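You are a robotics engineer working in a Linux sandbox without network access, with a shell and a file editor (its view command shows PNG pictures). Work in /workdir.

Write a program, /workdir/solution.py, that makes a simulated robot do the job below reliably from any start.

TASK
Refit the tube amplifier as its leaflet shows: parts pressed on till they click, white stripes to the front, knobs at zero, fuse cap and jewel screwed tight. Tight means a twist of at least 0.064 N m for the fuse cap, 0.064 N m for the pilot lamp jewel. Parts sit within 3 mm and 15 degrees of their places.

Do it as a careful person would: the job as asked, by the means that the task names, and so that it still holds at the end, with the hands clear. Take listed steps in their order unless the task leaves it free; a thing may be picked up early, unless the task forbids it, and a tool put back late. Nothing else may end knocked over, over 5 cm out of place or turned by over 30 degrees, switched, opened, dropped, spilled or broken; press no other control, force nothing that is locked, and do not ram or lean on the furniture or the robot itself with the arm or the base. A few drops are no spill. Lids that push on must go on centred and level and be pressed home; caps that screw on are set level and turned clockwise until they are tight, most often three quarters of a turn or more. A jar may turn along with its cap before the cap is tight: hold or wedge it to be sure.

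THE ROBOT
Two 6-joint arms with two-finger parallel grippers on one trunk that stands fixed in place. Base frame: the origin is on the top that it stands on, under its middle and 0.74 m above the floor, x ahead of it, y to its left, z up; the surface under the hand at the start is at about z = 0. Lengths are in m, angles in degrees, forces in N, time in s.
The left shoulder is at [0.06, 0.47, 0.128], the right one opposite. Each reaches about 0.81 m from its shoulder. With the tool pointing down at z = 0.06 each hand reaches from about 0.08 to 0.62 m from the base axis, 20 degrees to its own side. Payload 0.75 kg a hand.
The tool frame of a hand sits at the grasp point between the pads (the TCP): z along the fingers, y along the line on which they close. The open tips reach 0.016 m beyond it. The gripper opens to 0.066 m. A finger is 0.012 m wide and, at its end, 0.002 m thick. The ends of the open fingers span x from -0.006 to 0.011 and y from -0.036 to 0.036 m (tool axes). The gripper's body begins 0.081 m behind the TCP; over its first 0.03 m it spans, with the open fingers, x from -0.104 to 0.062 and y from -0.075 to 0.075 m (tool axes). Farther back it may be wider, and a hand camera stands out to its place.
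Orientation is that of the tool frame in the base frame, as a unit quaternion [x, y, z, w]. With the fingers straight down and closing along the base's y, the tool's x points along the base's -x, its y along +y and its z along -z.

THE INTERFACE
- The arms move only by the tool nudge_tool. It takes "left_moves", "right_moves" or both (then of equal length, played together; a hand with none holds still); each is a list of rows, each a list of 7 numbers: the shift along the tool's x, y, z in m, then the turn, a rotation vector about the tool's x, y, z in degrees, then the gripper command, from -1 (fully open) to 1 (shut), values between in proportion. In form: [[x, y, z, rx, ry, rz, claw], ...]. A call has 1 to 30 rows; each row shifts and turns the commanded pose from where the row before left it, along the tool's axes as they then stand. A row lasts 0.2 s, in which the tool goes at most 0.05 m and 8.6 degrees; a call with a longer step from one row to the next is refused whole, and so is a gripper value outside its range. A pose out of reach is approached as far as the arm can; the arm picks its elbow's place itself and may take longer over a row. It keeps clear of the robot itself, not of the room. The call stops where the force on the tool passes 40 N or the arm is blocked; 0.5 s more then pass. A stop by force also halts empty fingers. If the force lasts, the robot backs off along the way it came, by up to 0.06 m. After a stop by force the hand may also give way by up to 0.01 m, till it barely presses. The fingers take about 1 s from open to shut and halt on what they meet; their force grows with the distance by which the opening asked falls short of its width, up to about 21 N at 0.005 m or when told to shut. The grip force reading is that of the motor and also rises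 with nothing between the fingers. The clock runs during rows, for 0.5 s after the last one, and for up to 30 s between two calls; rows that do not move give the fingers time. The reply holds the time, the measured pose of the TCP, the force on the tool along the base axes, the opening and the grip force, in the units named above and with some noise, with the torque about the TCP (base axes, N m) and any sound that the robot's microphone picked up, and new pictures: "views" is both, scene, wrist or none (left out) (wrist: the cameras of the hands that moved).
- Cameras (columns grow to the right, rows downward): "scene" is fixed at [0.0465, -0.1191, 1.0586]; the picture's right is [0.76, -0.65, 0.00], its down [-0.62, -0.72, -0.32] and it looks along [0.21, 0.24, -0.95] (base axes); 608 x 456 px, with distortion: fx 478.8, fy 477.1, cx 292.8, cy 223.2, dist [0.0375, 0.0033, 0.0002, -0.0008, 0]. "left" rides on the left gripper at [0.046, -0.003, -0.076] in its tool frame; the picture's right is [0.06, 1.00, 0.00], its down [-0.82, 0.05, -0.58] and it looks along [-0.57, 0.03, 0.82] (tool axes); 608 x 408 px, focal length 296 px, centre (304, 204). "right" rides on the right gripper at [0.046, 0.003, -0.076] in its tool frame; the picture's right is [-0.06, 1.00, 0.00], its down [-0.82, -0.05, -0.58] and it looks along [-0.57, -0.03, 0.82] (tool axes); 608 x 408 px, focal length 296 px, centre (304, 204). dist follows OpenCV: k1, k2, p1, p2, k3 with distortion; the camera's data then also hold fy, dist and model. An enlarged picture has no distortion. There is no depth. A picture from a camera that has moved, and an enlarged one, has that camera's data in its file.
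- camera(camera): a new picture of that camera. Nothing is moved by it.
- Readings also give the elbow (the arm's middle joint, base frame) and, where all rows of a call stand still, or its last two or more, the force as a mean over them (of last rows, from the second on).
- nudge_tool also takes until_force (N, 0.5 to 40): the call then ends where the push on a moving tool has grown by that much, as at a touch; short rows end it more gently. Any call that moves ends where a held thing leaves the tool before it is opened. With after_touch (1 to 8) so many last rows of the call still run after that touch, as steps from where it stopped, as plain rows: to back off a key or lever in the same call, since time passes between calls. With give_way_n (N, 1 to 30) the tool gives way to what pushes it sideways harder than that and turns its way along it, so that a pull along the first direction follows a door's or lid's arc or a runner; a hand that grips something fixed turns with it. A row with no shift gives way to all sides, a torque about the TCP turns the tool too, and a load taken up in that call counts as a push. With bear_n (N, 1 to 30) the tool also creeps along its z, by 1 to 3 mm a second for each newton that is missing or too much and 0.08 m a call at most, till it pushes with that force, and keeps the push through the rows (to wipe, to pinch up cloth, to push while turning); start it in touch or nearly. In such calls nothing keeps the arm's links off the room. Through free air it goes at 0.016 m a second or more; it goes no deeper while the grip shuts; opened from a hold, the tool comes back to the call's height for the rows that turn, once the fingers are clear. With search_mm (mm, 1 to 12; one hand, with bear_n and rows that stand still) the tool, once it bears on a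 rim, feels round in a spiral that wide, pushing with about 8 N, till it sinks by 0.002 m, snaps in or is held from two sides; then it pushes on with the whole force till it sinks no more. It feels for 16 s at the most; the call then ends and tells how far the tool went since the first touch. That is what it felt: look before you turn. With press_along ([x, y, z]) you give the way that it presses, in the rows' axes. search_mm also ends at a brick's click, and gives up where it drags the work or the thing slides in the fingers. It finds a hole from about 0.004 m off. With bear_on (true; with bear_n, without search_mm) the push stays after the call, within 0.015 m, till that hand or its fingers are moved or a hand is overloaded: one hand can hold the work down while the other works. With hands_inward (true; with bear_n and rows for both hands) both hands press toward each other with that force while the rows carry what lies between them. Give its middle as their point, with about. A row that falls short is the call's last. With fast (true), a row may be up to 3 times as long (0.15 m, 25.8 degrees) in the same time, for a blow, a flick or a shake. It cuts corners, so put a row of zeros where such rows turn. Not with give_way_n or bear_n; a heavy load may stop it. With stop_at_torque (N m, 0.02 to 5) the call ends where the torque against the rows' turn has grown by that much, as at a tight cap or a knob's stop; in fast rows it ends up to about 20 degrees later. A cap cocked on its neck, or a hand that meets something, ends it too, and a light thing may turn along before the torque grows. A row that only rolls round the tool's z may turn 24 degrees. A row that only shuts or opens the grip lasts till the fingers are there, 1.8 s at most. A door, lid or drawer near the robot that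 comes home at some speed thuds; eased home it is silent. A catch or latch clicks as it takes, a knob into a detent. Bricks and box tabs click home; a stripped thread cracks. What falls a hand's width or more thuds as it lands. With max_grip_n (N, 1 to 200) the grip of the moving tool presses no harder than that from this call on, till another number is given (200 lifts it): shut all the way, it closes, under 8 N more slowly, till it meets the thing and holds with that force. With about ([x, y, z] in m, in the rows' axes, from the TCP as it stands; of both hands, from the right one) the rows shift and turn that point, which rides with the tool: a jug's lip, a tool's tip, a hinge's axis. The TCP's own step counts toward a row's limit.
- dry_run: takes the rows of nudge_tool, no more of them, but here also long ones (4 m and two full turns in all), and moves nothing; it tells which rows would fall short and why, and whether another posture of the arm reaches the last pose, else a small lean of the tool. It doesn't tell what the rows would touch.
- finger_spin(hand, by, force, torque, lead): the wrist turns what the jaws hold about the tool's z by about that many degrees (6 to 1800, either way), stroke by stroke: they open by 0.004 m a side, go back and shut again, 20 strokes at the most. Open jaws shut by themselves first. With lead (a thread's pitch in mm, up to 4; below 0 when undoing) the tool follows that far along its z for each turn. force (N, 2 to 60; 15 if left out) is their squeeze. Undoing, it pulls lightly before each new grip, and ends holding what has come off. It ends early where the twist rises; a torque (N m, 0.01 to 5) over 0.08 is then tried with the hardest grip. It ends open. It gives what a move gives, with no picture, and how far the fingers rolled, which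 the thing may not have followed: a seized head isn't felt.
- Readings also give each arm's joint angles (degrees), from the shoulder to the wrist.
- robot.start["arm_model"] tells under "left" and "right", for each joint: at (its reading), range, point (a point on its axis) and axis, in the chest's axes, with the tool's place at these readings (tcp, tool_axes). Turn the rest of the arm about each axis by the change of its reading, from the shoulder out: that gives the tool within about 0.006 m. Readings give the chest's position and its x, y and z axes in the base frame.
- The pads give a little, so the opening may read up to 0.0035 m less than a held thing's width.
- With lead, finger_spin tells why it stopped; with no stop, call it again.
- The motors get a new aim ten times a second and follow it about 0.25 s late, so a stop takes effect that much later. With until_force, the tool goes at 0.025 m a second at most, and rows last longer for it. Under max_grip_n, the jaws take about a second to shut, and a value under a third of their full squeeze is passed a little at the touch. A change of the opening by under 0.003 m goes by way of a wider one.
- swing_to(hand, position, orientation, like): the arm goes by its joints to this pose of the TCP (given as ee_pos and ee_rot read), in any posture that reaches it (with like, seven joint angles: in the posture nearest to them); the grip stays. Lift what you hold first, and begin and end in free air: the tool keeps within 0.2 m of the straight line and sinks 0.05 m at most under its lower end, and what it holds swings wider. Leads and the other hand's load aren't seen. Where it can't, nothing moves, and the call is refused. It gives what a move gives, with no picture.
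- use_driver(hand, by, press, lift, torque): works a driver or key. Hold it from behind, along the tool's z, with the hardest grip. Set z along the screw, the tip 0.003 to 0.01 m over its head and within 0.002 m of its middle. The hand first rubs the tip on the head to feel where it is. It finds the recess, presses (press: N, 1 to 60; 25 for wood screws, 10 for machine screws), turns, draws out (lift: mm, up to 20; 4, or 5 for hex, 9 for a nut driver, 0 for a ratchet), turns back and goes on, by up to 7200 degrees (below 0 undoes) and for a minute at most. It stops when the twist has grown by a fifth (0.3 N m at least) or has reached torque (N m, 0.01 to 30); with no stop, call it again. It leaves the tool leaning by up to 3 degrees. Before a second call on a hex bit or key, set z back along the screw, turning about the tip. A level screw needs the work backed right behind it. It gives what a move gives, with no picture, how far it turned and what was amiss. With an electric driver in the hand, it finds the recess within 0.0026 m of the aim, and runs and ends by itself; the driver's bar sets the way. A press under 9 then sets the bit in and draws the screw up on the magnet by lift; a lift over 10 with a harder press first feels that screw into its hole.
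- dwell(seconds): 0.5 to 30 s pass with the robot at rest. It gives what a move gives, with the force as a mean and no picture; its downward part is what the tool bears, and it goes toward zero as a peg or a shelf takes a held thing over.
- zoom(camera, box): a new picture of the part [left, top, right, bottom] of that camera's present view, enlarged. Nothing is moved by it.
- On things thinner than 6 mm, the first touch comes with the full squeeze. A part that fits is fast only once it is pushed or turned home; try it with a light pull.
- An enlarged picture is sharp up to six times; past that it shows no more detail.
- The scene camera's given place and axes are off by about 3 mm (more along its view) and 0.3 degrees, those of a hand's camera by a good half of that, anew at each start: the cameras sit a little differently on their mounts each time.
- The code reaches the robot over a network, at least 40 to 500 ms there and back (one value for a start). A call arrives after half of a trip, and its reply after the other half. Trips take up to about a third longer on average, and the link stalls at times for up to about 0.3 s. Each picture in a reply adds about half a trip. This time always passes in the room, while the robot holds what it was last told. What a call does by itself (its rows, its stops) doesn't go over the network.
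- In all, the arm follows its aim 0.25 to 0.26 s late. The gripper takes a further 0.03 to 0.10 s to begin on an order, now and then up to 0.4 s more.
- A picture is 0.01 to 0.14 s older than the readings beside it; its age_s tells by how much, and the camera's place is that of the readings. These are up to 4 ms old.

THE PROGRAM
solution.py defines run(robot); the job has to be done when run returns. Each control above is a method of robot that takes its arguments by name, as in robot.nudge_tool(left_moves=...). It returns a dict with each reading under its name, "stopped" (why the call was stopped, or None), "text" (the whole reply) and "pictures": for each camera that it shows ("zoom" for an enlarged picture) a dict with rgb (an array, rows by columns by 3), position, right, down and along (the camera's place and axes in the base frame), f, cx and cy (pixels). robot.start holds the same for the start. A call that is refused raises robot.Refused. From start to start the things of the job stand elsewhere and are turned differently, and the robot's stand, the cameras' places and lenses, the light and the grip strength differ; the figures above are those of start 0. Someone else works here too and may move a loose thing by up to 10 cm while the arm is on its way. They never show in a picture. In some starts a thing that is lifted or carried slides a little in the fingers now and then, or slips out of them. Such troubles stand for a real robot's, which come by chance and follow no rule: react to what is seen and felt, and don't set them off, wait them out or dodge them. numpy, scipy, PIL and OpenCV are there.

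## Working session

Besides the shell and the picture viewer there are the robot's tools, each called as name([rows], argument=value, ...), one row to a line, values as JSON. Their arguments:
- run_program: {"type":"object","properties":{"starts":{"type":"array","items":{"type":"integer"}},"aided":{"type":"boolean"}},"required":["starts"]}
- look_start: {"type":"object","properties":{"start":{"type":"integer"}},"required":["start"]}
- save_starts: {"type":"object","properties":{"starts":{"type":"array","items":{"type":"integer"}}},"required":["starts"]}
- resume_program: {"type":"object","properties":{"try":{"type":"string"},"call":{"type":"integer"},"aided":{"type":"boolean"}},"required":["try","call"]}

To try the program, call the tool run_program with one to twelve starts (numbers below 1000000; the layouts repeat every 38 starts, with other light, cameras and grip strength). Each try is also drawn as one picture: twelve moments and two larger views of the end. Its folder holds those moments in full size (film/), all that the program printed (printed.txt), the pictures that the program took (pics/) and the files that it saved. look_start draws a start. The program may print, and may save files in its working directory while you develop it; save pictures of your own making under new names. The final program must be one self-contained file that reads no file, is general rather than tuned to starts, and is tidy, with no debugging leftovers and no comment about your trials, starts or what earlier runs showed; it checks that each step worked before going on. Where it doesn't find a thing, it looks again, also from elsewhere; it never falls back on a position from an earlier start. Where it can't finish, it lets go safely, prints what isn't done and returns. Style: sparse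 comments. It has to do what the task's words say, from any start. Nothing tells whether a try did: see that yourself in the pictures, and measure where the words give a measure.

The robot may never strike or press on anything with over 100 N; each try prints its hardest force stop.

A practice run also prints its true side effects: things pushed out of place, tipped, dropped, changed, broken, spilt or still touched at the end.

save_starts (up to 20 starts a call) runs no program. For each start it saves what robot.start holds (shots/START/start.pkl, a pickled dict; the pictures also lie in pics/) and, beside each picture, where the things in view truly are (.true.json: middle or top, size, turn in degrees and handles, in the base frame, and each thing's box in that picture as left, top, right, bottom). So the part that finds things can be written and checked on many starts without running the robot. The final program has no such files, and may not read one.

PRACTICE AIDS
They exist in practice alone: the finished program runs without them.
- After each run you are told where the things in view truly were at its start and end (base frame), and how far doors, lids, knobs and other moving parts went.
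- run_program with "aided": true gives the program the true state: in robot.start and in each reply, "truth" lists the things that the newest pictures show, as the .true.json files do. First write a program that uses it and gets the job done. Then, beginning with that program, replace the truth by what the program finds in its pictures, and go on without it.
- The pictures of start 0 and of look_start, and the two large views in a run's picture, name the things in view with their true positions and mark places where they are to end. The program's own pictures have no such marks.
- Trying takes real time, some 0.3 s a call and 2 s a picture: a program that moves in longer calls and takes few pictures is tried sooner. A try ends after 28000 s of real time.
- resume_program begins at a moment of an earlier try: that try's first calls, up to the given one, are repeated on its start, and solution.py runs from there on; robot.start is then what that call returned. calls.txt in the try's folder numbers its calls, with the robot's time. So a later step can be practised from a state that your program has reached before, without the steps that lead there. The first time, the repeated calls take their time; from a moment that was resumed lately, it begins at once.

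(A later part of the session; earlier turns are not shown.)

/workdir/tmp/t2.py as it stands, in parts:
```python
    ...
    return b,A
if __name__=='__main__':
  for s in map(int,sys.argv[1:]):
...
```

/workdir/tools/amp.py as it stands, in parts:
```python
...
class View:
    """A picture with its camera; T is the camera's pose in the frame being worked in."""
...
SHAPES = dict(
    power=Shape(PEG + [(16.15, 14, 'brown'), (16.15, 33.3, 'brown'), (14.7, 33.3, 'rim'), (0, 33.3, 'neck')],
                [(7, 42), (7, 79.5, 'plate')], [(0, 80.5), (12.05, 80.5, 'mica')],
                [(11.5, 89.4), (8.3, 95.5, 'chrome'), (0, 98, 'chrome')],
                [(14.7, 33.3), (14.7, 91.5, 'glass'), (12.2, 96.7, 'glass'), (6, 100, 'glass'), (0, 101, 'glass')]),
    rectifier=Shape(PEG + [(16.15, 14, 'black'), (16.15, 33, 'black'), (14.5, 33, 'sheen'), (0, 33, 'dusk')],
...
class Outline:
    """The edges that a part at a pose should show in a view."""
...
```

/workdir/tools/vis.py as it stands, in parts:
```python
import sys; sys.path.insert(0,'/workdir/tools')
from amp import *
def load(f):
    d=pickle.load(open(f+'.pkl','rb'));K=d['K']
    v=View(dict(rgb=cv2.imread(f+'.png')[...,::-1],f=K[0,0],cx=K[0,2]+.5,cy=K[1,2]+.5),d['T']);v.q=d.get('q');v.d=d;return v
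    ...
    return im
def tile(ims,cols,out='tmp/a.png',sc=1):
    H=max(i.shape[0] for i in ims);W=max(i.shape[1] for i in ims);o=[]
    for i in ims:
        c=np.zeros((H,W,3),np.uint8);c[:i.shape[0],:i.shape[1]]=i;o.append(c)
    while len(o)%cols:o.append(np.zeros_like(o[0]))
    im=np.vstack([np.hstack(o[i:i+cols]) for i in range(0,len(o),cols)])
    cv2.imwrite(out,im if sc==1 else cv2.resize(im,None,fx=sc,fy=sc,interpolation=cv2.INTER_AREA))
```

run_program(starts=[76,78,79,80])

```text
start 76: the program ran to its end; ended at 3542 s after 2154 calls; force stops 0; side effects: none; picture: runs/027_start76/film.png
truly, at the start (base frame, m): cartridge fuse middle [0.267, 0.302, 0.02], turned 87.0 degrees; power tube middle [0.433, 0.4, 0.057], turned -73.0 degrees; power tube middle [0.375, 0.297, 0.057], turned -128.0 degrees; rectifier tube middle [0.429, 0.294, 0.052], turned -43.0 degrees; filter capacitor middle [0.155, 0.165, 0.038], turned -108.0 degrees; filter capacitor middle [0.406, 0.491, 0.038], turned 41.0 degrees; preamp tube middle [0.377, 0.35, 0.042], turned -93.0 degrees; tube shield middle [0.211, -0.086, 0.032], turned 23.0 degrees; preamp tube middle [0.326, 0.405, 0.042], turned -53.0 degrees; tube shield middle [0.461, -0.187, 0.032], turned -125.0 degrees; preamp tube middle [0.321, 0.299, 0.042], turned -13.0 degrees; tube shield middle [0.502, -0.046, 0.032], turned 40.0 degrees; amplifier knob middle [0.259, -0.134, 0.01], turned -146.0 degrees; amplifier knob middle [0.14, -0.155, 0.01], turned -95.0 degrees; amplifier knob middle [0.315, -0.13, 0.01], turned -30.0 degrees; amplifier knob middle [0.331, -0.194, 0.01], turned -122.0 degrees
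truly, at the end (base frame, m): power tube middle [0.397, 0.117, 0.108], turned -90.0 degrees; power tube middle [0.397, 0.177, 0.108], turned -87.0 degrees; rectifier tube middle [0.428, 0.295, 0.052], turned -43.0 degrees; filter capacitor middle [0.329, -0.051, 0.096], turned -88.0 degrees; filter capacitor middle [0.375, 0.498, 0.018], turned 81.0 degrees; tube shield middle [0.331, 0.067, 0.089], turned 29.0 degrees; preamp tube middle [0.297, 0.461, 0.011], turned 92.0 degrees; tube shield middle [0.331, 0.122, 0.089], turned -131.0 degrees; preamp tube middle [0.333, 0.327, 0.031], turned -19.0 degrees; tube shield middle [0.331, 0.177, 0.089], turned -172.0 degrees; amplifier knob middle [0.275, 0.149, 0.068], turned -90.0 degrees; amplifier knob middle [0.275, 0.19, 0.068], turned -74.0 degrees; amplifier knob middle [0.275, 0.067, 0.068], turned -88.0 degrees; amplifier knob middle [0.275, 0.108, 0.068], turned -84.0 degrees; amplifier knob middle [0.275, 0.026, 0.068], turned -91.0 degrees; fuse cap middle [0.273, -0.06, 0.081], turned -50.0 degrees
not done: rectifier 0
not done: capacitor 1
not done: preamp 1
not done: preamp 2

start 78: the program ran to its end; ended at 3480 s after 2006 calls; force stops 0; side effects: none; picture: runs/027_start78/film.png
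truly, at the start (base frame, m): cartridge fuse middle [0.328, 0.241, 0.02], turned 89.0 degrees; power tube middle [0.491, 0.345, 0.057], turned -71.0 degrees; power tube middle [0.436, 0.24, 0.057], turned -126.0 degrees; rectifier tube middle [0.49, 0.239, 0.052], turned -41.0 degrees; filter capacitor middle [0.11, 0.06, 0.038], turned -62.0 degrees; filter capacitor middle [0.311, 0.452, 0.038], turned 81.0 degrees; preamp tube middle [0.436, 0.293, 0.042], turned -91.0 degrees; tube shield middle [0.494, -0.213, 0.032], turned 161.0 degrees; preamp tube middle [0.383, 0.347, 0.042], turned -51.0 degrees; tube shield middle [0.5, 0.092, 0.032], turned 60.0 degrees; preamp tube middle [0.382, 0.241, 0.042], turned -11.0 degrees; tube shield middle [0.505, -0.265, 0.032], turned -72.0 degrees; amplifier knob middle [0.143, -0.143, 0.01], turned -133.0 degrees; amplifier knob middle [0.22, -0.223, 0.01], turned -50.0 degrees; amplifier knob middle [0.287, -0.209, 0.01], turned -1.0 degrees; amplifier knob middle [0.431, -0.167, 0.01], turned -87.0 degrees
truly, at the end (base frame, m): power tube middle [0.397, 0.067, 0.108], turned -97.0 degrees; power tube middle [0.397, 0.127, 0.108], turned -84.0 degrees; rectifier tube middle [0.397, 0.007, 0.103], turned -91.0 degrees; filter capacitor middle [0.329, -0.101, 0.095], turned -89.0 degrees; filter capacitor middle [0.329, -0.043, 0.095], turned -89.0 degrees; tube shield middle [0.331, 0.072, 0.089], turned 176.0 degrees; tube shield middle [0.331, 0.017, 0.089], turned 29.0 degrees; tube shield middle [0.331, 0.127, 0.089], turned -145.0 degrees; amplifier knob middle [0.275, 0.099, 0.068], turned -82.0 degrees; amplifier knob middle [0.275, 0.017, 0.068], turned -90.0 degrees; amplifier knob middle [0.275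, -0.024, 0.068], turned -93.0 degrees; amplifier knob middle [0.431, -0.167, 0.01], turned -87.0 degrees; amplifier knob middle [0.275, 0.14, 0.068], turned -81.0 degrees; fuse cap middle [0.273, -0.11, 0.081], turned 86.0 degrees; pilot lamp jewel middle [0.273, -0.068, 0.074], turned -131.0 degrees; service case middle [0.321, -0.46, 0.017], turned -90.0 degrees
not done: fuse 0
not done: knob 2

start 79: the program ran to its end; ended at 5223 s after 2665 calls; force stops 6, the hardest at 46 N; side effects: amp filter0 is still touched; amp knob4 is still touched; picture: runs/027_start79/film.png
truly, at the start (base frame, m): cartridge fuse middle [0.305, 0.223, 0.02], turned 97.0 degrees; power tube middle [0.452, 0.349, 0.057], turned -63.0 degrees; power tube middle [0.412, 0.237, 0.057], turned -118.0 degrees; rectifier tube middle [0.465, 0.243, 0.052], turned -33.0 degrees; filter capacitor middle [0.209, 0.305, 0.038], turned -22.0 degrees; filter capacitor middle [0.592, 0.379, 0.038], turned -141.0 degrees; preamp tube middle [0.405, 0.289, 0.042], turned -83.0 degrees; tube shield middle [0.187, -0.109, 0.032], turned -12.0 degrees; preamp tube middle [0.345, 0.335, 0.042], turned -43.0 degrees; tube shield middle [0.444, -0.258, 0.032], turned -15.0 degrees; preamp tube middle [0.358, 0.23, 0.042], turned -3.0 degrees; tube shield middle [0.496, -0.092, 0.032], turned 152.0 degrees; amplifier knob middle [0.27, -0.18, 0.01], turned -69.0 degrees; amplifier knob middle [0.222, -0.198, 0.01], turned -75.0 degrees; amplifier knob middle [0.418, -0.169, 0.01], turned -21.0 degrees; amplifier knob middle [0.328, -0.266, 0.01], turned 128.0 degrees
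truly, at the end (base frame, m): cartridge fuse middle [0.304, 0.224, 0.02], turned 99.0 degrees; power tube middle [0.397, 0.067, 0.108], turned -92.0 degrees; power tube middle [0.397, 0.127, 0.108], turned -91.0 degrees; rectifier tube middle [0.397, 0.007, 0.103], turned -91.0 degrees; filter capacitor middle [0.329, -0.101, 0.095], turned -91.0 degrees; filter capacitor middle [0.611, 0.334, 0.018], turned -156.0 degrees; preamp tube middle [0.404, 0.289, 0.042], turned -86.0 degrees; tube shield middle [0.331, 0.017, 0.089], turned -72.0 degrees; preamp tube middle [0.345, 0.336, 0.042], turned -49.0 degrees; tube shield middle [0.306, 0.109, 0.07], turned 37.0 degrees; preamp tube middle [0.335, 0.221, 0.031], turned 133.0 degrees; tube shield middle [0.331, 0.127, 0.089], turned 86.0 degrees; amplifier knob middle [0.27, -0.18, 0.01], turned -69.0 degrees; amplifier knob middle [0.275, 0.099, 0.068], turned -91.0 degrees; amplifier knob middle [0.275, 0.058, 0.068], turned -89.0 degrees; amplifier knob middle [0.328, -0.266, 0.01], turned 128.0 degrees
not done: capacitor 1
not done: preamp 0
not done: preamp 1
not done: preamp 2
not done: fuse 0
not done: jewel 0
not done: cap 0
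not done: knob 0
crash knob 3

start 80: the program ran to its end; ended at 4364 s after 2794 calls; force stops 0; side effects: amp rectifier on the floor; picture: runs/027_start80/film.png
truly, at the start (base frame, m): cartridge fuse middle [0.292, 0.209, 0.02], turned 94.0 degrees; power tube middle [0.446, 0.327, 0.057], turned -66.0 degrees; power tube middle [0.4, 0.218, 0.057], turned -121.0 degrees; rectifier tube middle [0.454, 0.222, 0.052], turned -36.0 degrees; filter capacitor middle [0.232, 0.427, 0.038], turned -155.0 degrees; filter capacitor middle [0.33, 0.402, 0.038], turned 143.0 degrees; preamp tube middle [0.396, 0.27, 0.042], turned -86.0 degrees; tube shield middle [0.442, -0.268, 0.032], turned 51.0 degrees; preamp tube middle [0.338, 0.319, 0.042], turned -46.0 degrees; tube shield middle [0.498, 0.021, 0.032], turned -124.0 degrees; preamp tube middle [0.346, 0.214, 0.042], turned -6.0 degrees; tube shield middle [0.494, -0.13, 0.032], turned -49.0 degrees; amplifier knob middle [0.158, -0.06, 0.01], turned -115.0 degrees; amplifier knob middle [0.268, -0.181, 0.01], turned -52.0 degrees; amplifier knob middle [0.337, -0.2, 0.01], turned 32.0 degrees; amplifier knob middle [0.204, -0.245, 0.01], turned -88.0 degrees
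truly, at the end (base frame, m): power tube middle [0.397, 0.067, 0.108], turned -90.0 degrees; power tube middle [0.397, 0.127, 0.108], turned -88.0 degrees; rectifier tube middle [-0.399, 0.862, -0.722], turned 78.0 degrees; filter capacitor middle [0.329, -0.043, 0.095], turned -91.0 degrees; filter capacitor middle [0.329, -0.101, 0.095], turned -88.0 degrees; preamp tube middle [0.378, 0.261, 0.031], turned -59.0 degrees; tube shield middle [0.331, 0.017, 0.089], turned -125.0 degrees; tube shield middle [0.331, 0.072, 0.089], turned -116.0 degrees; preamp tube middle [0.349, 0.198, 0.031], turned 13.0 degrees; tube shield middle [0.468, -0.123, 0.014], turned -139.0 degrees; amplifier knob middle [0.143, -0.045, 0.01], turned -29.0 degrees; amplifier knob middle [0.275, 0.058, 0.068], turned -87.0 degrees; amplifier knob middle [0.275, 0.017, 0.068], turned -86.0 degrees; amplifier knob middle [0.275, -0.024, 0.068], turned -92.0 degrees; amplifier knob middle [0.275, 0.099, 0.068], turned -82.0 degrees; fuse cap middle [0.121, -0.037, 0.014], turned -119.0 degrees
not done: rectifier 0
not done: preamp 1
not done: preamp 2
not done: shield 2
not done: fuse 0
not done: cap 0
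not done: knob 0
```

```bash
cd /workdir; wc -l runs/027*/dev.txt; cut -c1-130 runs/027_start78/dev.txt | head -150
```

```text
   491 runs/027_start76/dev.txt
   539 runs/027_start78/dev.txt
  1144 runs/027_start79/dev.txt
   573 runs/027_start80/dev.txt
  2747 total
SURVEY k001 50 views; missing [] scores [0.6  0.59 0.68 0.63 0.6  0.67 0.67 0.66 0.65 0.62 0.68 0.67 0.63]
===== power 0 left cost 0.0 pitch 0 [0.49 0.35 0.01]  t 122
examine power [ 0.75  0.38 -0.12] score 0.42
mark power -5 (0.14) was (2.66)
grip power w 27.3 [-0.41 -0.31  0.33  1.19 -0.04  0.73]
pnp [-0.11 -0.19  0.03]
pnp [-0.27 -0.22 -0.  ]
refit [-0.   -1.56  0.   -2.04 -0.04 -1.51] score 0.21
mark in hand 100 (0.00)
hover [-0.23  0.19  0.37 -0.5   0.08 18.57]
plunge 0 short 7.1 
pnp [ 0.03 -0.39 -0.03]
pnp [-0.17 -0.19 -0.08]
refit [ 0.   -0.3  -0.   -0.44 -0.   -0.02] score 0.22
mark in hand -4 (0.04)
hover [ 0.14 -0.02 -0.14  0.2   0.28 17.26]
plunge 1 short 8.5 
hover [ 0.09  0.17  0.04 -0.21  0.43 17.8 ]
plunge 2 short 7.9 
hover [-0.03 -0.1   0.2   0.2  -0.26 19.41]
plunge 3 short 1.9 
press 0 2.6 
press 5 0.3 
press 10 -0.5 heard: snap
check power [ 0.26 -0.07 -1.25] score 0.31 mark -11 (0.19) heard: snap
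===== power 1 left cost 0.9 pitch 0 [0.43 0.24 0.01]  t 270
examine power [0.82 0.83 0.26] score 0.46
mark power 132 (0.00) was (0.45)
grip power w 27.3 [ 0.52  0.49 -0.19 -1.8   1.   -0.02]
pnp [-0.32 -0.31  0.11]
pnp [-0.13 -0.32  0.12]
refit [-0.   -0.14 -0.    0.21  0.25 -0.8 ] score 0.20
mark in hand -139 (0.00)
hover [ 0.34  0.04 -0.12 -0.51  0.48 17.61]
plunge 0 short -0.7 
press 0 0.3 
press 5 -0.6 heard: snap
check power [-0.22  0.05 -1.03] score 0.26 mark -139 (0.00) heard: snap
===== rectifier 0 left cost 0.8 pitch 8 [0.49 0.24 0.01]  t 320
examine rectifier [0.16 0.93 0.47] score 0.43
mark rectifier 129 (0.00) was (5.23)
grip rectifier w 34.3 [ 0.02  0.26  0.18 -1.33  0.18 -0.07]
pnp [ 0.36 -0.18 -0.41]
pnp [ 0.44 -0.2  -0.56]
refit [-0.   -1.24  0.   -2.25  0.29  0.96] score 0.18
mark in hand 129 (0.00)
hover [ 0.22 -0.09  0.28 -0.06  0.46 18.43]
plunge 0 short 6.0 
pnp [ 0.5  -0.25 -0.43]
pnp [ 0.42 -0.24 -0.34]
refit [ 0.   -0.14 -0.   -0.2   0.03 -0.16] score 0.19
mark in hand -86 (0.02)
hover [ 0.13 -0.2   0.1  -0.47  0.19 20.28]
plunge 1 short 0.8 
press 0 5.4 
press 5 4.1 
press 10 -0.8 heard: snap
check rectifier [ 0.81 -0.32  0.2 ] score 0.22 mark 129 (0.00) heard: snap
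===== capacitor 0 right cost 0.2 pitch 0 [0.11 0.06 0.  ]  t 162
examine capacitor [0.48 0.64 1.19] score 0.38
mark capacitor -2 (1.76) was (0.52)
grip capacitor w 33.5 [ 0.19 -0.42  0.34  0.02 -0.26 -1.19]
pnp [-0.22  0.08 -0.25]
pnp [-0.38  0.13 -0.39]
refit [-0.   -0.66  0.   -0.01 -0.09 -1.2 ] score 0.45
mark in hand -0 (4.58)
hover [-0.07 -0.38  0.18  0.12 -0.07 18.2 ]
plunge 0 short -0.1 
press 0 0.8 
press 5 -0.0 heard: snap
check capacitor [-0.66 -0.05  0.63] score 0.54 mark 1 (2.12) heard: snap
===== capacitor 1 left cost 1.8 pitch 8 [0.31 0.45 0.  ]  t 403
examine capacitor [-1.04 -0.93  0.69] score 0.47
mark capacitor -1 (0.22) was (2.71)
grip capacitor w 33.5 [-0.21  0.17  0.15  0.11 -0.69 -0.54]
pnp [ 0.38 -0.38  0.21]
pnp [ 0.41 -0.46 -0.09]
refit [-0.   -2.33  0.   -0.98  0.16 -1.13] score 0.41
mark in hand 6 (1.05)
hover [ 0.1   0.08  0.09  0.27  0.35 18.7 ]
plunge 0 short 0.1 
press 0 1.7 
press 5 3.2 
press 10 1.4 
press 15 0.3 heard: snap
check capacitor [ 0.62 -0.29 -0.06] score 0.39 mark -0 (0.69) heard: snap
===== preamp 0 left cost 1.3 pitch 8 [0.38 0.35 0.01]  t 505
examine preamp [-0.1   0.53 -0.02] score 0.51
grip preamp w 19.9 [-0.12  0.01  0.01  0.36  0.43  0.75]
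pnp [ 0.38 -0.22  0.03]
pnp [ 0.12 -0.08 -0.04]
refit [-0.    0.17  0.    0.9   0.12 -1.58] score 0.44
hover [ 0.02  0.04 -0.   -0.45  0.15 20.22]
plunge 0 short 1.4 
press 0 7.9 
press 5 7.9 
press 10 7.9 
press 15 7.8 
press 20 7.2 
pnp [ 0.31 -0.25 -0.22]
pnp [ 0.28 -0.33  0.01]
refit [-0.   -1.39 -0.   -1.72  0.25 -1.21] score 0.30
hover [-0.07  0.24  0.32  0.22  0.22 18.58]
plunge 1 short 1.0 
press 0 2.0 
press 5 1.5 
press 10 1.3 
press 15 1.1 
press 20 -1.3 heard: snap
check preamp [ 0.09 -0.33  0.81] score 0.40  heard: snap
===== preamp 1 left cost 0.7 pitch 0 [0.43 0.29 0.01]  t 591
examine preamp [-0.99  1.16 -0.04] score 0.50
grip preamp w 20.3 [ 0.09  0.27 -0.05 -1.34  0.38 -2.64]
pnp [ 0.02 -0.25 -0.23]
pnp [ 0.08 -0.21 -0.17]
refit [-0.    2.68 -0.   -1.62  0.65 -3.7 ] score 0.18
hover [-0.08  0.14  0.04 -0.04 -0.2  18.17]
plunge 0 short 5.1 
pnp [ 0.28 -0.4  -0.22]
pnp [ 0.18 -0.53 -0.15]
refit [-0.    1.69 -0.    0.71  0.12  0.95] score 0.18
hover [ 0.38  0.03 -0.1  -0.25  0.23 18.74]
plunge 1 short 3.8 
hover [-0.13 -0.32  0.17  0.45  0.13 20.33]
plunge 2 short 0.5 
press 0 2.2 heard: snap
check preamp [-0.1  -0.57 -0.73] score 0.26  heard: snap
===== preamp 2 left cost 0.7 pitch 0 [0.38 0.24 0.01]  t 664
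examine preamp [-1.66  2.06  0.12] score 0.51
grip preamp w 19.9 [-0.02  0.72  0.6  -1.48  0.82 -0.41]
pnp [-0.03 -0.07  0.13]
pnp [-0.34 -0.39 -0.15]
refit [-0.    0.16  0.    0.4   0.25 -0.93] score 0.40
hover [ 0.05 -0.15 -0.21 -0.13 -0.08 19.82]
plunge 0 short -0.7 
press 0 0.3 heard: snap
check preamp [ 0.32  0.02 -0.47] score 0.34  heard: snap
===== shield 0 left cost 1.9 pitch 8 [0.5  0.09 0.  ]  t 710
examine shield [-0.14 -0.28  0.49] score 0.62
grip shield w 27.7 [ 0.25 -0.21 -0.19 -0.65 -0.49 -0.26]
pnp [ 0.6  -0.11 -0.05]
pnp [ 0.4   0.   -0.27]
refit [0.   0.79 0.   0.24 0.11 0.92] score 0.44
hover [-0.18  0.1   0.01  0.43 -0.61 62.11]
hover [ 0.02 -0.36 -0.1   0.26  0.28 50.84]
hover [-0.15 -0.07  0.15 -0.13  0.44 41.02]
hover [ 0.12 -0.01  0.1   0.31  0.16 29.12]
hover [-0.33 -0.03  0.06 -0.09 -0.58 21.25]
shield short -0.1 
press 0 -0.1 
```

```bash
cd /workdir; sed -n '150,$p' runs/027_start78/dev.txt | grep -v -E '^(hover|pnp|mark in)' | cut -c1-120 | awk '/^stroke/{n++; if(n%4)next} {print}' | head -230
```

```text
press 0 -0.1 
press 5 -1.5 heard: snap
check shield [-0.01  0.3   0.67] score 0.42  heard: snap
===== shield 1 right cost 5.8 pitch 0 [ 0.49 -0.21  0.  ] stage t 454
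examine shield [-0.19  0.97  0.47] score 0.65
grip shield w 28.1 [ 0.14  0.4   0.01 -0.24 -0.46 -1.13]
refit [ 0.    0.85  0.   -1.24  0.15  1.73] score 0.23
set down short 4.2
===== shield 1 left cost 1.7 pitch 0 [0.16 0.   0.  ]  t 791
examine shield [ 1.18 -1.48 -1.33] score 0.30
TROUBLE the shield is not where it was seen
SURVEY k075 34 views; missing [] scores [0.65 0.64 0.68 0.66 0.64 0.62 0.59 0.67 0.66 0.63]
===== shield 1 left cost 1.7 pitch 0 [ 0.16 -0.    0.  ]  t 883
examine shield [ 1.05 -0.18 -0.77] score 0.36
grip shield w 26.9 [-0.34 -0.16 -0.25 -0.86 -0.76  1.34]
refit [-0.    1.08 -0.    1.41  0.04 -0.85] score 0.27
shield short 1.5 
press 0 -0.4 
press 5 -1.7 heard: snap
check shield [-0.02 -0.04  0.38] score 0.40  heard: snap
===== shield 2 right cost 5.7 pitch 0 [ 0.51 -0.26  0.  ] stage t 922
examine shield [-0.05  1.06  0.4 ] score 0.67
grip shield w 28.1 [ 0.09  0.16 -0.2  -0.01  0.63  0.09]
refit [-0.    1.76 -0.    0.24  0.24  0.43] score 0.29
set down short 4.6
===== shield 2 left cost 1.7 pitch 0 [ 0.18 -0.07  0.  ]  t 1023
examine shield [ 1.79 -0.42 -0.69] score 0.39
grip shield w 26.9 [ 0.14 -0.66 -0.11  1.01 -0.31 -0.06]
refit [ 0.    1.15  0.    1.1   0.05 -0.2 ] score 0.35
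shield short -0.0 
press 0 -0.5 
press 5 -1.8 heard: snap
check shield [-0.23 -0.03  0.34] score 0.48  heard: snap
===== bulb 0 left cost 1.1 pitch 8 [0.27 0.34 0.  ]  t 1140
examine bulb [-1.04  0.25  0.17] score 0.46
grip bulb w 10.9 [ 0.01  0.37  0.12 -0.59 -0.09 -1.32]
refit [-0.    0.16  0.    0.12 -0.02 -0.06] score 0.43
plunge 0 short 3.4 
refit [-0.    0.08 -0.    0.07  0.01 -0.11] score 0.41
plunge 1 short 1.3 
press 0 1.9 
press 5 0.8 
press 10 -0.1 heard: snap
check bulb [ 0.65 -0.73  0.93] score 0.23  heard: snap
===== fuse 0 left cost 4.1 pitch -16 [0.32 0.24 0.  ]  t 1216
examine fuse [ 0.43 -0.26  0.11] score 0.72
grip fuse w 5.1 [-0.28 -0.41  0.2   1.42 -0.95  0.51]
refit [-0.   -6.43 -0.   -4.69  0.29 -0.6 ] score 0.53
plunge 0 short 3.5 
refit [-0.   -1.12  0.   -0.7  -0.01  0.26] score 0.48
plunge 1 short 6.1 
plunge 2 short 3.9 
plunge 3 short 4.1 
plunge 4 short 8.5 
refit [-0.   -0.35 -0.   -0.27  0.07  0.34] score 0.58
plunge 5 short 4.2 
plunge 6 short 3.9 
plunge 7 short 3.6 
TROUBLE the fuse does not go in
refit [ 0.   -0.18 -0.   -0.28  0.03  0.31] score 0.50
set down short 4.5
SURVEY k114 34 views; missing ['fuse'] scores [0.68 0.66 0.63 0.61 0.59 0.66 0.67]
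TROUBLE no fuse is seen
SURVEY k115 34 views; missing ['fuse'] scores [0.67 0.66 0.64 0.61 0.61 0.65 0.66]
TROUBLE no fuse is seen
SURVEY k116 34 views; missing ['fuse'] scores [0.66 0.66 0.63 0.61 0.58 0.65 0.66]
===== jewel 0 right cost 3.9 pitch 0 [ 0.44 -0.21  0.  ]  t 1678
examine jewel [-1.32  0.29 -0.95] score 0.49
grip jewel w 22.6 [-0.2  -0.07  0.08 -1.04 -0.11 -1.41]
refit [ 0.    0.    0.    2.18  0.03 -3.98] score 0.44
neck depth -0.8
roll range 14.999999999999998 5.0
stroke 73 True [ 1.77 -1.72 10.37] w 21.8 0.0 
stroke 151 True [ 2.34 -1.89  9.38] w 23.0 0.01 
stroke 229 True [ 2.63 -1.86  8.42] w 23.4 0.01 
stroke 308 True [ 1.99 -1.63  8.17] w 22.6 0.0 
stroke 386 True [ 1.8 -1.8  8.1] w 23.0 0.01 
stroke 465 True [ 3.07 -2.12  8.  ] w 21.8 0.02 
stroke 544 True [ 1.84 -1.76  7.66] w 23.0 0.0 
stroke 622 True [ 1.42 -1.72  7.67] w 22.6 0.01 
stroke 701 True [ 2.87 -1.88  7.91] w 23.0 0.03 
stroke 779 True [ 1.66 -1.7   7.83] w 22.6 0.03 
stroke 858 True [ 2.65 -1.98  7.45] w 23.0 0.02 
stroke 936 True [ 1.81 -1.86  7.2 ] w 23.0 0.0 
stroke 1015 True [ 0.72 -1.42  7.49] w 21.8 0.03 
stroke 1093 True [ 2.74 -2.08  7.27] w 23.0 0.03 
stroke 1172 True [ 2.03 -1.67  6.84] w 22.2 0.03 
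stroke 1250 True [ 1.56 -1.79  7.36] w 23.4 0.01 
  !! t2122 stopped in row 3 (right hand): the torque grew by the amount asked; the commanded pose is now the measured on
  !! t2130 stopped in row 3 (right hand): the torque grew by the amount asked; the commanded pose is now the measured on
tighten 1.8 False -0.13 
check jewel [-0.25  1.14  0.13] score 0.43  
===== cap 0 right cost 8.1 pitch 8 [ 0.29 -0.26  0.  ] stage t 2135
examine cap [-1.62  1.19 -0.57] score 0.60
grip cap w 22.6 [-0.24  0.01  0.17 -0.33  0.3   0.5 ]
refit [ 0.    0.    0.   -1.18 -0.06  0.58] score 0.49
set down short 3.8
===== cap 0 right cost 3.7 pitch 0 [ 0.16 -0.    0.  ]  t 2175
examine cap [ 1.43 -0.09 -0.38] score 0.53
grip cap w 21.1 [-0.22 -0.37  0.47  0.56 -0.79 -0.69]
refit [ 0.    0.    0.   -1.66  0.08 -1.15] score 0.16
neck depth 4.2
roll range 50.0 5.0
stroke 50 True [-0.49  0.19 14.36] w 21.8 0.0 
stroke 268 True [-0.87  0.13 13.01] w 23.4 0.05 
stroke 486 True [-1.76  0.46 12.01] w 22.6 0.03 
stroke 704 True [-1.74  0.3  11.63] w 21.8 0.01 
stroke 922 True [-1.15 -0.07 11.28] w 22.2 0.01 
  !! t2368 stopped in row 7 (right hand): the torque grew by the amount asked; the commanded pose is now the measured on
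stroke 1127 False [-1.12  0.06 11.5 ] w 21.8 -0.1 
  !! t2376 stopped in row 9 (right hand): the torque grew by the amount asked; the commanded pose is now the measured on
tighten 8.2 False 0.04 
check cap [-0.45 -0.26 -0.42] score 0.09  
===== knob 0 left cost 3.1 pitch 8 [ 0.14 -0.14  0.  ]  t 1638
examine knob [-0.63 -0.51  0.64] score 0.41
mark knob 0 (1.01) was (0.74)
grip knob w 20.3 [-0.31  0.11  0.37 -0.03  0.38 -1.73]
refit [ 0.    4.33 -0.    0.82 -0.05 -0.05] score 0.29
plunge 0 short 5.5 
refit [-0.    2.8   0.    1.12  0.05 -1.4 ] score 0.35
plunge 1 short 6.2 
plunge 2 short 6.3 
plunge 3 short 4.4 
plunge 4 short 6.7 
refit [-0.    1.88 -0.    0.38  0.03 -0.47] score 0.42
plunge 5 short 6.2 
plunge 6 short 5.9 
plunge 7 short 5.6 
TROUBLE the knob does not go in
refit [ 0.   -0.03 -0.   -0.11  0.01  0.45] score 0.23
set down short 4.3
SURVEY k145 34 views; missing ['fuse'] scores [0.67 0.65 0.61 0.6  0.6 ]
===== knob 0 right cost 4.7 pitch 0 [ 0.5  -0.15  0.  ] stage t 2622
examine knob [ 0.19 -0.17 -0.05] score 0.49
mark knob 1 (1.31) was (0.87)
grip knob w 20.3 [-0.54 -0.55  0.56  0.1   0.1   0.88]
refit [-0.   -1.47 -0.   -1.88  0.29  1.24] score 0.24
set down short 3.5
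===== knob 0 left cost 1.0 pitch 0 [ 0.18 -0.08  0.  ]  t 2582
examine knob [ 1.97 -1.03  0.28] score 0.50
mark knob 0 (1.06) was (0.87)
grip knob w 20.7 [-0.14 -0.28 -0.07  0.59 -0.52  1.95]
refit [-0.   -2.22 -0.    0.95 -0.11 -1.66] score 0.25
plunge 0 short 6.0 
refit [-0.   -2.21  0.    0.23 -0.01 -1.33] score 0.26
plunge 1 short 9.4 
plunge 2 short 0.5 
press 0 0.9 heard: snap
check knob [-0.07  0.12 -0.75] score 0.49 mark 9 (1.15) heard: snap
===== knob 1 right cost 5.7 pitch 0 [ 0.14 -0.15  0.  ] stage t 2679
examine knob [-0.51 -0.17 -0.25] score 0.47
mark knob -0 (1.13) was (0.56)
grip knob w 19.1 [-0.14 -1.06  1.15  0.84 -0.23 -0.99]
refit [-0.   -3.18  0.   -1.3   0.04 -0.07] score 0.23
set down short 4.5
===== knob 1 left cost 2.0 pitch 0 [ 0.18 -0.08  0.  ]  t 2771
examine knob [ 1.39 -0.43  0.25] score 0.49
mark knob -4 (1.07) was (0.56)
grip knob w 20.7 [ 0.15  0.07  0.14  0.7   0.16 -0.21]
refit [-0.   -2.34  0.    1.06 -0.11 -2.09] score 0.26
plunge 0 short 6.5 
refit [-0.   -1.68  0.    0.15  0.05 -0.71] score 0.27
plunge 1 short 7.5 
plunge 2 short 1.1 
press 0 1.1 
press 5 0.8 
press 10 0.6 
press 15 0.4 heard: snap
check knob [-0.08  0.18 -0.88] score 0.46 mark 8 (1.22) heard: snap
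===== knob 2 right cost 2.0 pitch 0 [ 0.29 -0.21  0.  ]  t 2806
examine knob [-1.16  0.23 -0.22] score 0.48
mark knob -9 (1.18) was (0.80)
grip knob w 19.9 [ 0.08 -0.14 -0.34  0.24  0.69 -0.24]
refit [-0.   -4.68 -0.    0.14  0.39 -2.54] score 0.32
TROUBLE out of reach
refit [-0.   -2.01 -0.    0.21 -0.02 -0.94] score 0.25
set down short 7.2
SURVEY k176 34 views; missing ['fuse'] scores [0.67 0.66 0.6 ]
===== knob 2 right cost 2.0 pitch 0 [ 0.29 -0.21  0.  ]  t 3023
examine knob [-0.17  0.38 -0.45] score 0.52
mark knob -9 (1.27) was (0.90)
grip knob w 20.3 [ 0.05  0.19  0.15 -0.28  0.29  0.56]
refit [-0.   -5.81 -0.   -0.31  0.46 -2.38] score 0.21
TROUBLE out of reach
refit [ 0.   -3.6   0.    0.11  0.17 -1.72] score 0.21
set down short 7.6
SURVEY k183 34 views; missing ['fuse'] scores [0.66 0.64 0.6 ]
===== knob 2 right cost 2.0 pitch 0 [ 0.29 -0.21  0.  ]  t 3171
examine knob [-0.18  0.47 -0.27] score 0.51
mark knob -7 (1.22) was (1.18)
grip knob w 19.9 [-0.09 -0.54  1.12  0.94 -0.55  0.27]
refit [ 0.   -2.36  0.   -0.6   0.23 -1.48] score 0.31
plunge 0 short 6.0 
TROUBLE out of reach
  !! t3243  heard: pop
refit [ 0.   -1.77  0.   -2.45 -0.05  2.32] score 0.25
set down short 3.1
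SURVEY k190 34 views; missing ['fuse'] scores [0.66 0.65 0.61]
===== knob 3 right cost 1.0 pitch 0 [ 0.22 -0.22  0.  ]  t 3341
examine knob [-0.65  0.58 -0.8 ] score 0.50
mark knob -4 (1.09) was (1.17)
grip knob w 20.7 [ 0.23 -0.06 -0.27  0.44  0.52 -0.6 ]
refit [-0.    0.57  0.   -0.28  0.22 -0.55] score 0.36
plunge 0 short 7.1 
refit [ 0.   -0.04  0.   -0.04  0.03  0.05] score 0.36
plunge 1 short 1.4 
press 0 -0.1 
press 5 -1.7 heard: snap
check knob [ 1.25  0.99 -0.33] score 0.47 mark -1 (1.05) heard: snap
===== knob 4 right cost 7.1 pitch 16 [ 0.29 -0.21  0.  ]  t 3421
examine knob [-0.82  0.69 -0.42] score 0.49
mark knob -5 (1.11) was (1.33)
grip knob w 20.7 [-0.31 -0.94  0.77  0.7  -0.96 -0.21]
refit [-0.    1.4  -0.    0.58  0.34 -0.57] score 0.37
plunge 0 short -1.0 
press 0 -0.2 
press 5 -1.0 heard: snap
check knob [-0.16  1.45 -1.09] score 0.49 mark -3 (1.07) heard: snap
```

```bash
cd /workdir && for s in 76 78 79 80; do d=runs/027_start$s; awk '{c[$4]++; dt=$2-p; p=$2; T[$4]+=dt} END{for(k in c) printf "%s n=%d t=%.0f; ",k,c[k],T[k]; print ""}' $d/calls.txt; ls -l --time-style=+%T $d/k001* $d/dev.txt | awk '{printf $6" "}'; echo; done; ls -l --time-style=+%T runs/027_start78/k*done* | awk '{printf $6" "}'; nproc; du -sh runs; df -h . | tail -1
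```

```text
camera n=432 t=75; zoom n=261 t=80; nudge_tool n=1461 t=3388; 
02:22:54 01:15:26 
camera n=302 t=99; zoom n=217 t=104; nudge_tool n=1487 t=3277; 
02:20:37 01:15:49 
camera n=674 t=299; zoom n=355 t=259; nudge_tool n=1636 t=4665; 
02:54:48 01:15:55 
camera n=680 t=103; zoom n=363 t=122; nudge_tool n=1751 t=4139; 
02:40:32 01:15:35 
01:17:44 01:18:43 01:20:18 01:21:19 01:22:28 01:24:34 01:26:12 01:27:12 01:28:41 01:33:32 01:35:58 01:37:48 01:55:43 02:00:32 02:07:40 02:09:55 02:19:41 02:20:37 2
2.7G	runs
/dev/vda        252G  4.4G   77G   6% /
```

```bash
cd /workdir; cat tools/vis.py | head -40; cat > tools/kv.py <<'EOF'
import sys,glob; sys.path.insert(0,'/workdir/tools')
from amp import *
def unpack(x):
    K=x['K'];v=View(dict(rgb=cv2.imdecode(x['rgb'],1)[...,::-1],f=K[0,0],cx=K[0,2]+.5,cy=K[1,2]+.5),x['T'],x['q'])
    v.open=np.unpackbits(x['open'])[:v.open.size].reshape(v.open.shape);v.wood=x.get('wood');return v
def kload(f):
    d=pickle.load(open(f,'rb'));return unpack(d),d
def over(v,shape,Ps,cols=((0,255,0),(255,0,255)),gain=None):
    im=v.rgb.astype(np.float32);im=np.uint8(np.clip(im*(gain or 230/np.percentile(im,99)),0,255))[...,::-1].copy()
    for P,c in zip(Ps,cols):
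        o=Outline(v,shape,P,.0005,None,0)
        for u,w in zip(o.U,o.weight):
            if w>0: cv2.circle(im,(int(round(u[0])),int(round(u[1]))),1,c,-1)
    return im
def sheet(ims,cols,out,sc=1.,crop=None):
    if crop: ims=[i[crop[1]:crop[3],crop[0]:crop[2]] for i in ims]
    ims=[cv2.resize(i,None,fx=sc,fy=sc,interpolation=cv2.INTER_AREA) for i in ims];h=max(i.shape[0] for i in ims);w=max(i.shape[1] for i in ims)
    S=np.zeros((-(-len(ims)//cols)*h,cols*w,3),np.uint8)
    for k,i in enumerate(ims): S[k//cols*h:k//cols*h+i.shape[0],k%cols*w:k%cols*w+i.shape[1]]=i
    cv2.imwrite(out,S)
def label_(im,t,x=110): return cv2.putText(im,t,(x,20),0,.6,(0,255,255),2)
if __name__=='__main__':
    ims=[]
    for f in sys.argv[3:]:
        v,d=kload(f);ims.append(label_(over(v,SHAPES[d['kind']],[d['P']]) if 'kind' in d else v.rgb[...,::-1].copy(),f.split('start')[1][:-4]))
    sheet(ims,int(sys.argv[1]),'tmp/a.png',float(sys.argv[2]),crop=(100,0,508,408))
EOF
ls runs/027_start78/ | grep -E 'held|ex_' | head -80 | tr '\n' ' '; d=runs/027_start78; python tools/kv.py 4 1 $d/k00[56]*held* $d/k02[34]*held* $d/k04[01]*held* $d/k04[6-9]*held*
```

```text
import sys; sys.path.insert(0,'/workdir/tools')
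from amp import *
def load(f):
    d=pickle.load(open(f+'.pkl','rb'));K=d['K']
    v=View(dict(rgb=cv2.imread(f+'.png')[...,::-1],f=K[0,0],cx=K[0,2]+.5,cy=K[1,2]+.5),d['T']);v.q=d.get('q');v.d=d;return v
def rect(v,o,ex,ey,xr,yr,s,grid=10,gain=1):
    """plane picture: x range xr, y range yr (mm, y up), s px/mm"""
    o,ex,ey=map(lambda a:np.array(a,float),(o,ex,ey))
    xs=np.arange(xr[0],xr[1],1/s);ys=np.arange(yr[1],yr[0],-1/s)
    X=o+(xs[None,:,None]*ex+ys[:,None,None]*ey)/1000;U=v.project(X).astype(np.float32)
    im=cv2.remap(v.rgb,U[...,0],U[...,1],cv2.INTER_LINEAR);im=np.clip(255*(im/255).clip(0)**gain,0,255).astype(np.uint8)[...,::-1].copy();ov=im.copy()
    for x in range(int(np.ceil(xr[0]/grid)*grid),int(xr[1]),grid):
        cv2.line(ov,(round((x-xr[0])*s),0),(round((x-xr[0])*s),len(im)),(0,255,0) if x else (0,0,255))
    for y in range(int(np.ceil(yr[0]/grid)*grid),int(yr[1]),grid):
        cv2.line(ov,(0,round((yr[1]-y)*s)),(im.shape[1],round((yr[1]-y)*s)),(0,255,0) if y else (0,0,255))
    im=cv2.addWeighted(im,.7,ov,.3,0)
    for x in range(int(np.ceil(xr[0]/grid)*grid),int(xr[1]),grid*2): cv2.putText(im,str(x),(round((x-xr[0])*s)+1,len(im)-4),0,.38,(0,255,255))
    for y in range(int(np.ceil(yr[0]/grid)*grid),int(yr[1]),grid): cv2.putText(im,str(y),(0,round((yr[1]-y)*s)-1),0,.38,(0,255,255))
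    return im
def tile(ims,cols,out='tmp/a.png',sc=1):
    H=max(i.shape[0] for i in ims);W=max(i.shape[1] for i in ims);o=[]
    for i in ims:
        c=np.zeros((H,W,3),np.uint8);c[:i.shape[0],:i.shape[1]]=i;o.append(c)
    while len(o)%cols:o.append(np.zeros_like(o[0]))
    im=np.vstack([np.hstack(o[i:i+cols]) for i in range(0,len(o),cols)])
    cv2.imwrite(out,im if sc==1 else cv2.resize(im,None,fx=sc,fy=sc,interpolation=cv2.INTER_AREA))
k002_ex_power.pkl k005_held_power.pkl k006_held_power.pkl k009_held_power.pkl k010_held_power.pkl k012_ex_power.pkl k015_held_power.pkl k016_held_power.pkl k018_ex_rectifier.pkl k021_held_rectifier.pkl k022_held_rectifier.pkl k025_held_rectifier.pkl k026_held_rectifier.pkl k028_ex_capacitor.pkl k031_held_capacitor.pkl k032_held_capacitor.pkl k034_ex_capacitor.pkl k037_held_capacitor.pkl k038_held_capacitor.pkl k040_ex_preamp.pkl k043_held_preamp.pkl k044_held_preamp.pkl k047_held_preamp.pkl k048_held_preamp.pkl k050_ex_preamp.pkl k053_held_preamp.pkl k054_held_preamp.pkl k057_held_preamp.pkl k058_held_preamp.pkl k060_ex_preamp.pkl k063_held_preamp.pkl k064_held_preamp.pkl k066_ex_shield.pkl k069_held_shield.pkl k070_held_shield.pkl k072_ex_shield.pkl k073_held_shield.pkl k074_ex_shield.pkl k076_ex_shield.pkl k079_held_shield.pkl k080_held_shield.pkl k082_ex_shield.pkl k083_held_shield.pkl k084_ex_shield.pkl k087_held_shield.pkl k088_held_shield.pkl k090_ex_bulb.pkl k093_held_bulb.pkl k094_held_bulb.pkl k097_held_bulb.pkl k098_held_bulb.pkl k100_ex_fuse.pkl k103_held_fuse.pkl k104_held_fuse.pkl k107_held_fuse.pkl k108_held_fuse.pkl k111_held_fuse.pkl k112_held_fuse.pkl k113_held_fuse.pkl k117_ex_jewel.pkl k120_held_jewel.pkl k121_held_jewel.pkl k123_ex_cap.pkl k124_held_cap.pkl k125_ex_cap.pkl k128_held_cap.pkl k129_held_cap.pkl k131_ex_knob.pkl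 k134_held_knob.pkl k135_held_knob.pkl k138_held_knob.pkl k139_held_knob.pkl k142_held_knob.pkl k143_held_knob.pkl k144_held_knob.pkl k146_ex_knob.pkl k147_held_knob.pkl k148_ex_knob.pkl k151_held_knob.pkl k152_held_knob.pkl Traceback (most recent call last):
  File "/workdir/tools/kv.py", line 25, in <module>
    v,d=kload(f);ims.append(label_(over(v,SHAPES[d['kind']],[d['P']]) if 'kind' in d else v.rgb[...,::-1].copy(),f.split('start')[1][:-4]))
        ~~~~~^^^
  File "/workdir/tools/kv.py", line 7, in kload
    d=pickle.load(open(f,'rb'));return unpack(d),d
                  ~~~~^^^^^^^^
FileNotFoundError: [Errno 2] No such file or directory: 'runs/027_start78/k02[34]*held*'
```

```bash
cd /workdir && d=runs/027_start78; python tools/kv.py 4 1 $d/k006*held* $d/k022*held* $d/k044*held* $d/k054*held* $d/k104*held* $d/k121*held* $d/k129*held* $d/k135*held* $d/k152*held* $d/k080*held* $d/k094*held* $d/k032*held*
```

```text
(no output)
```

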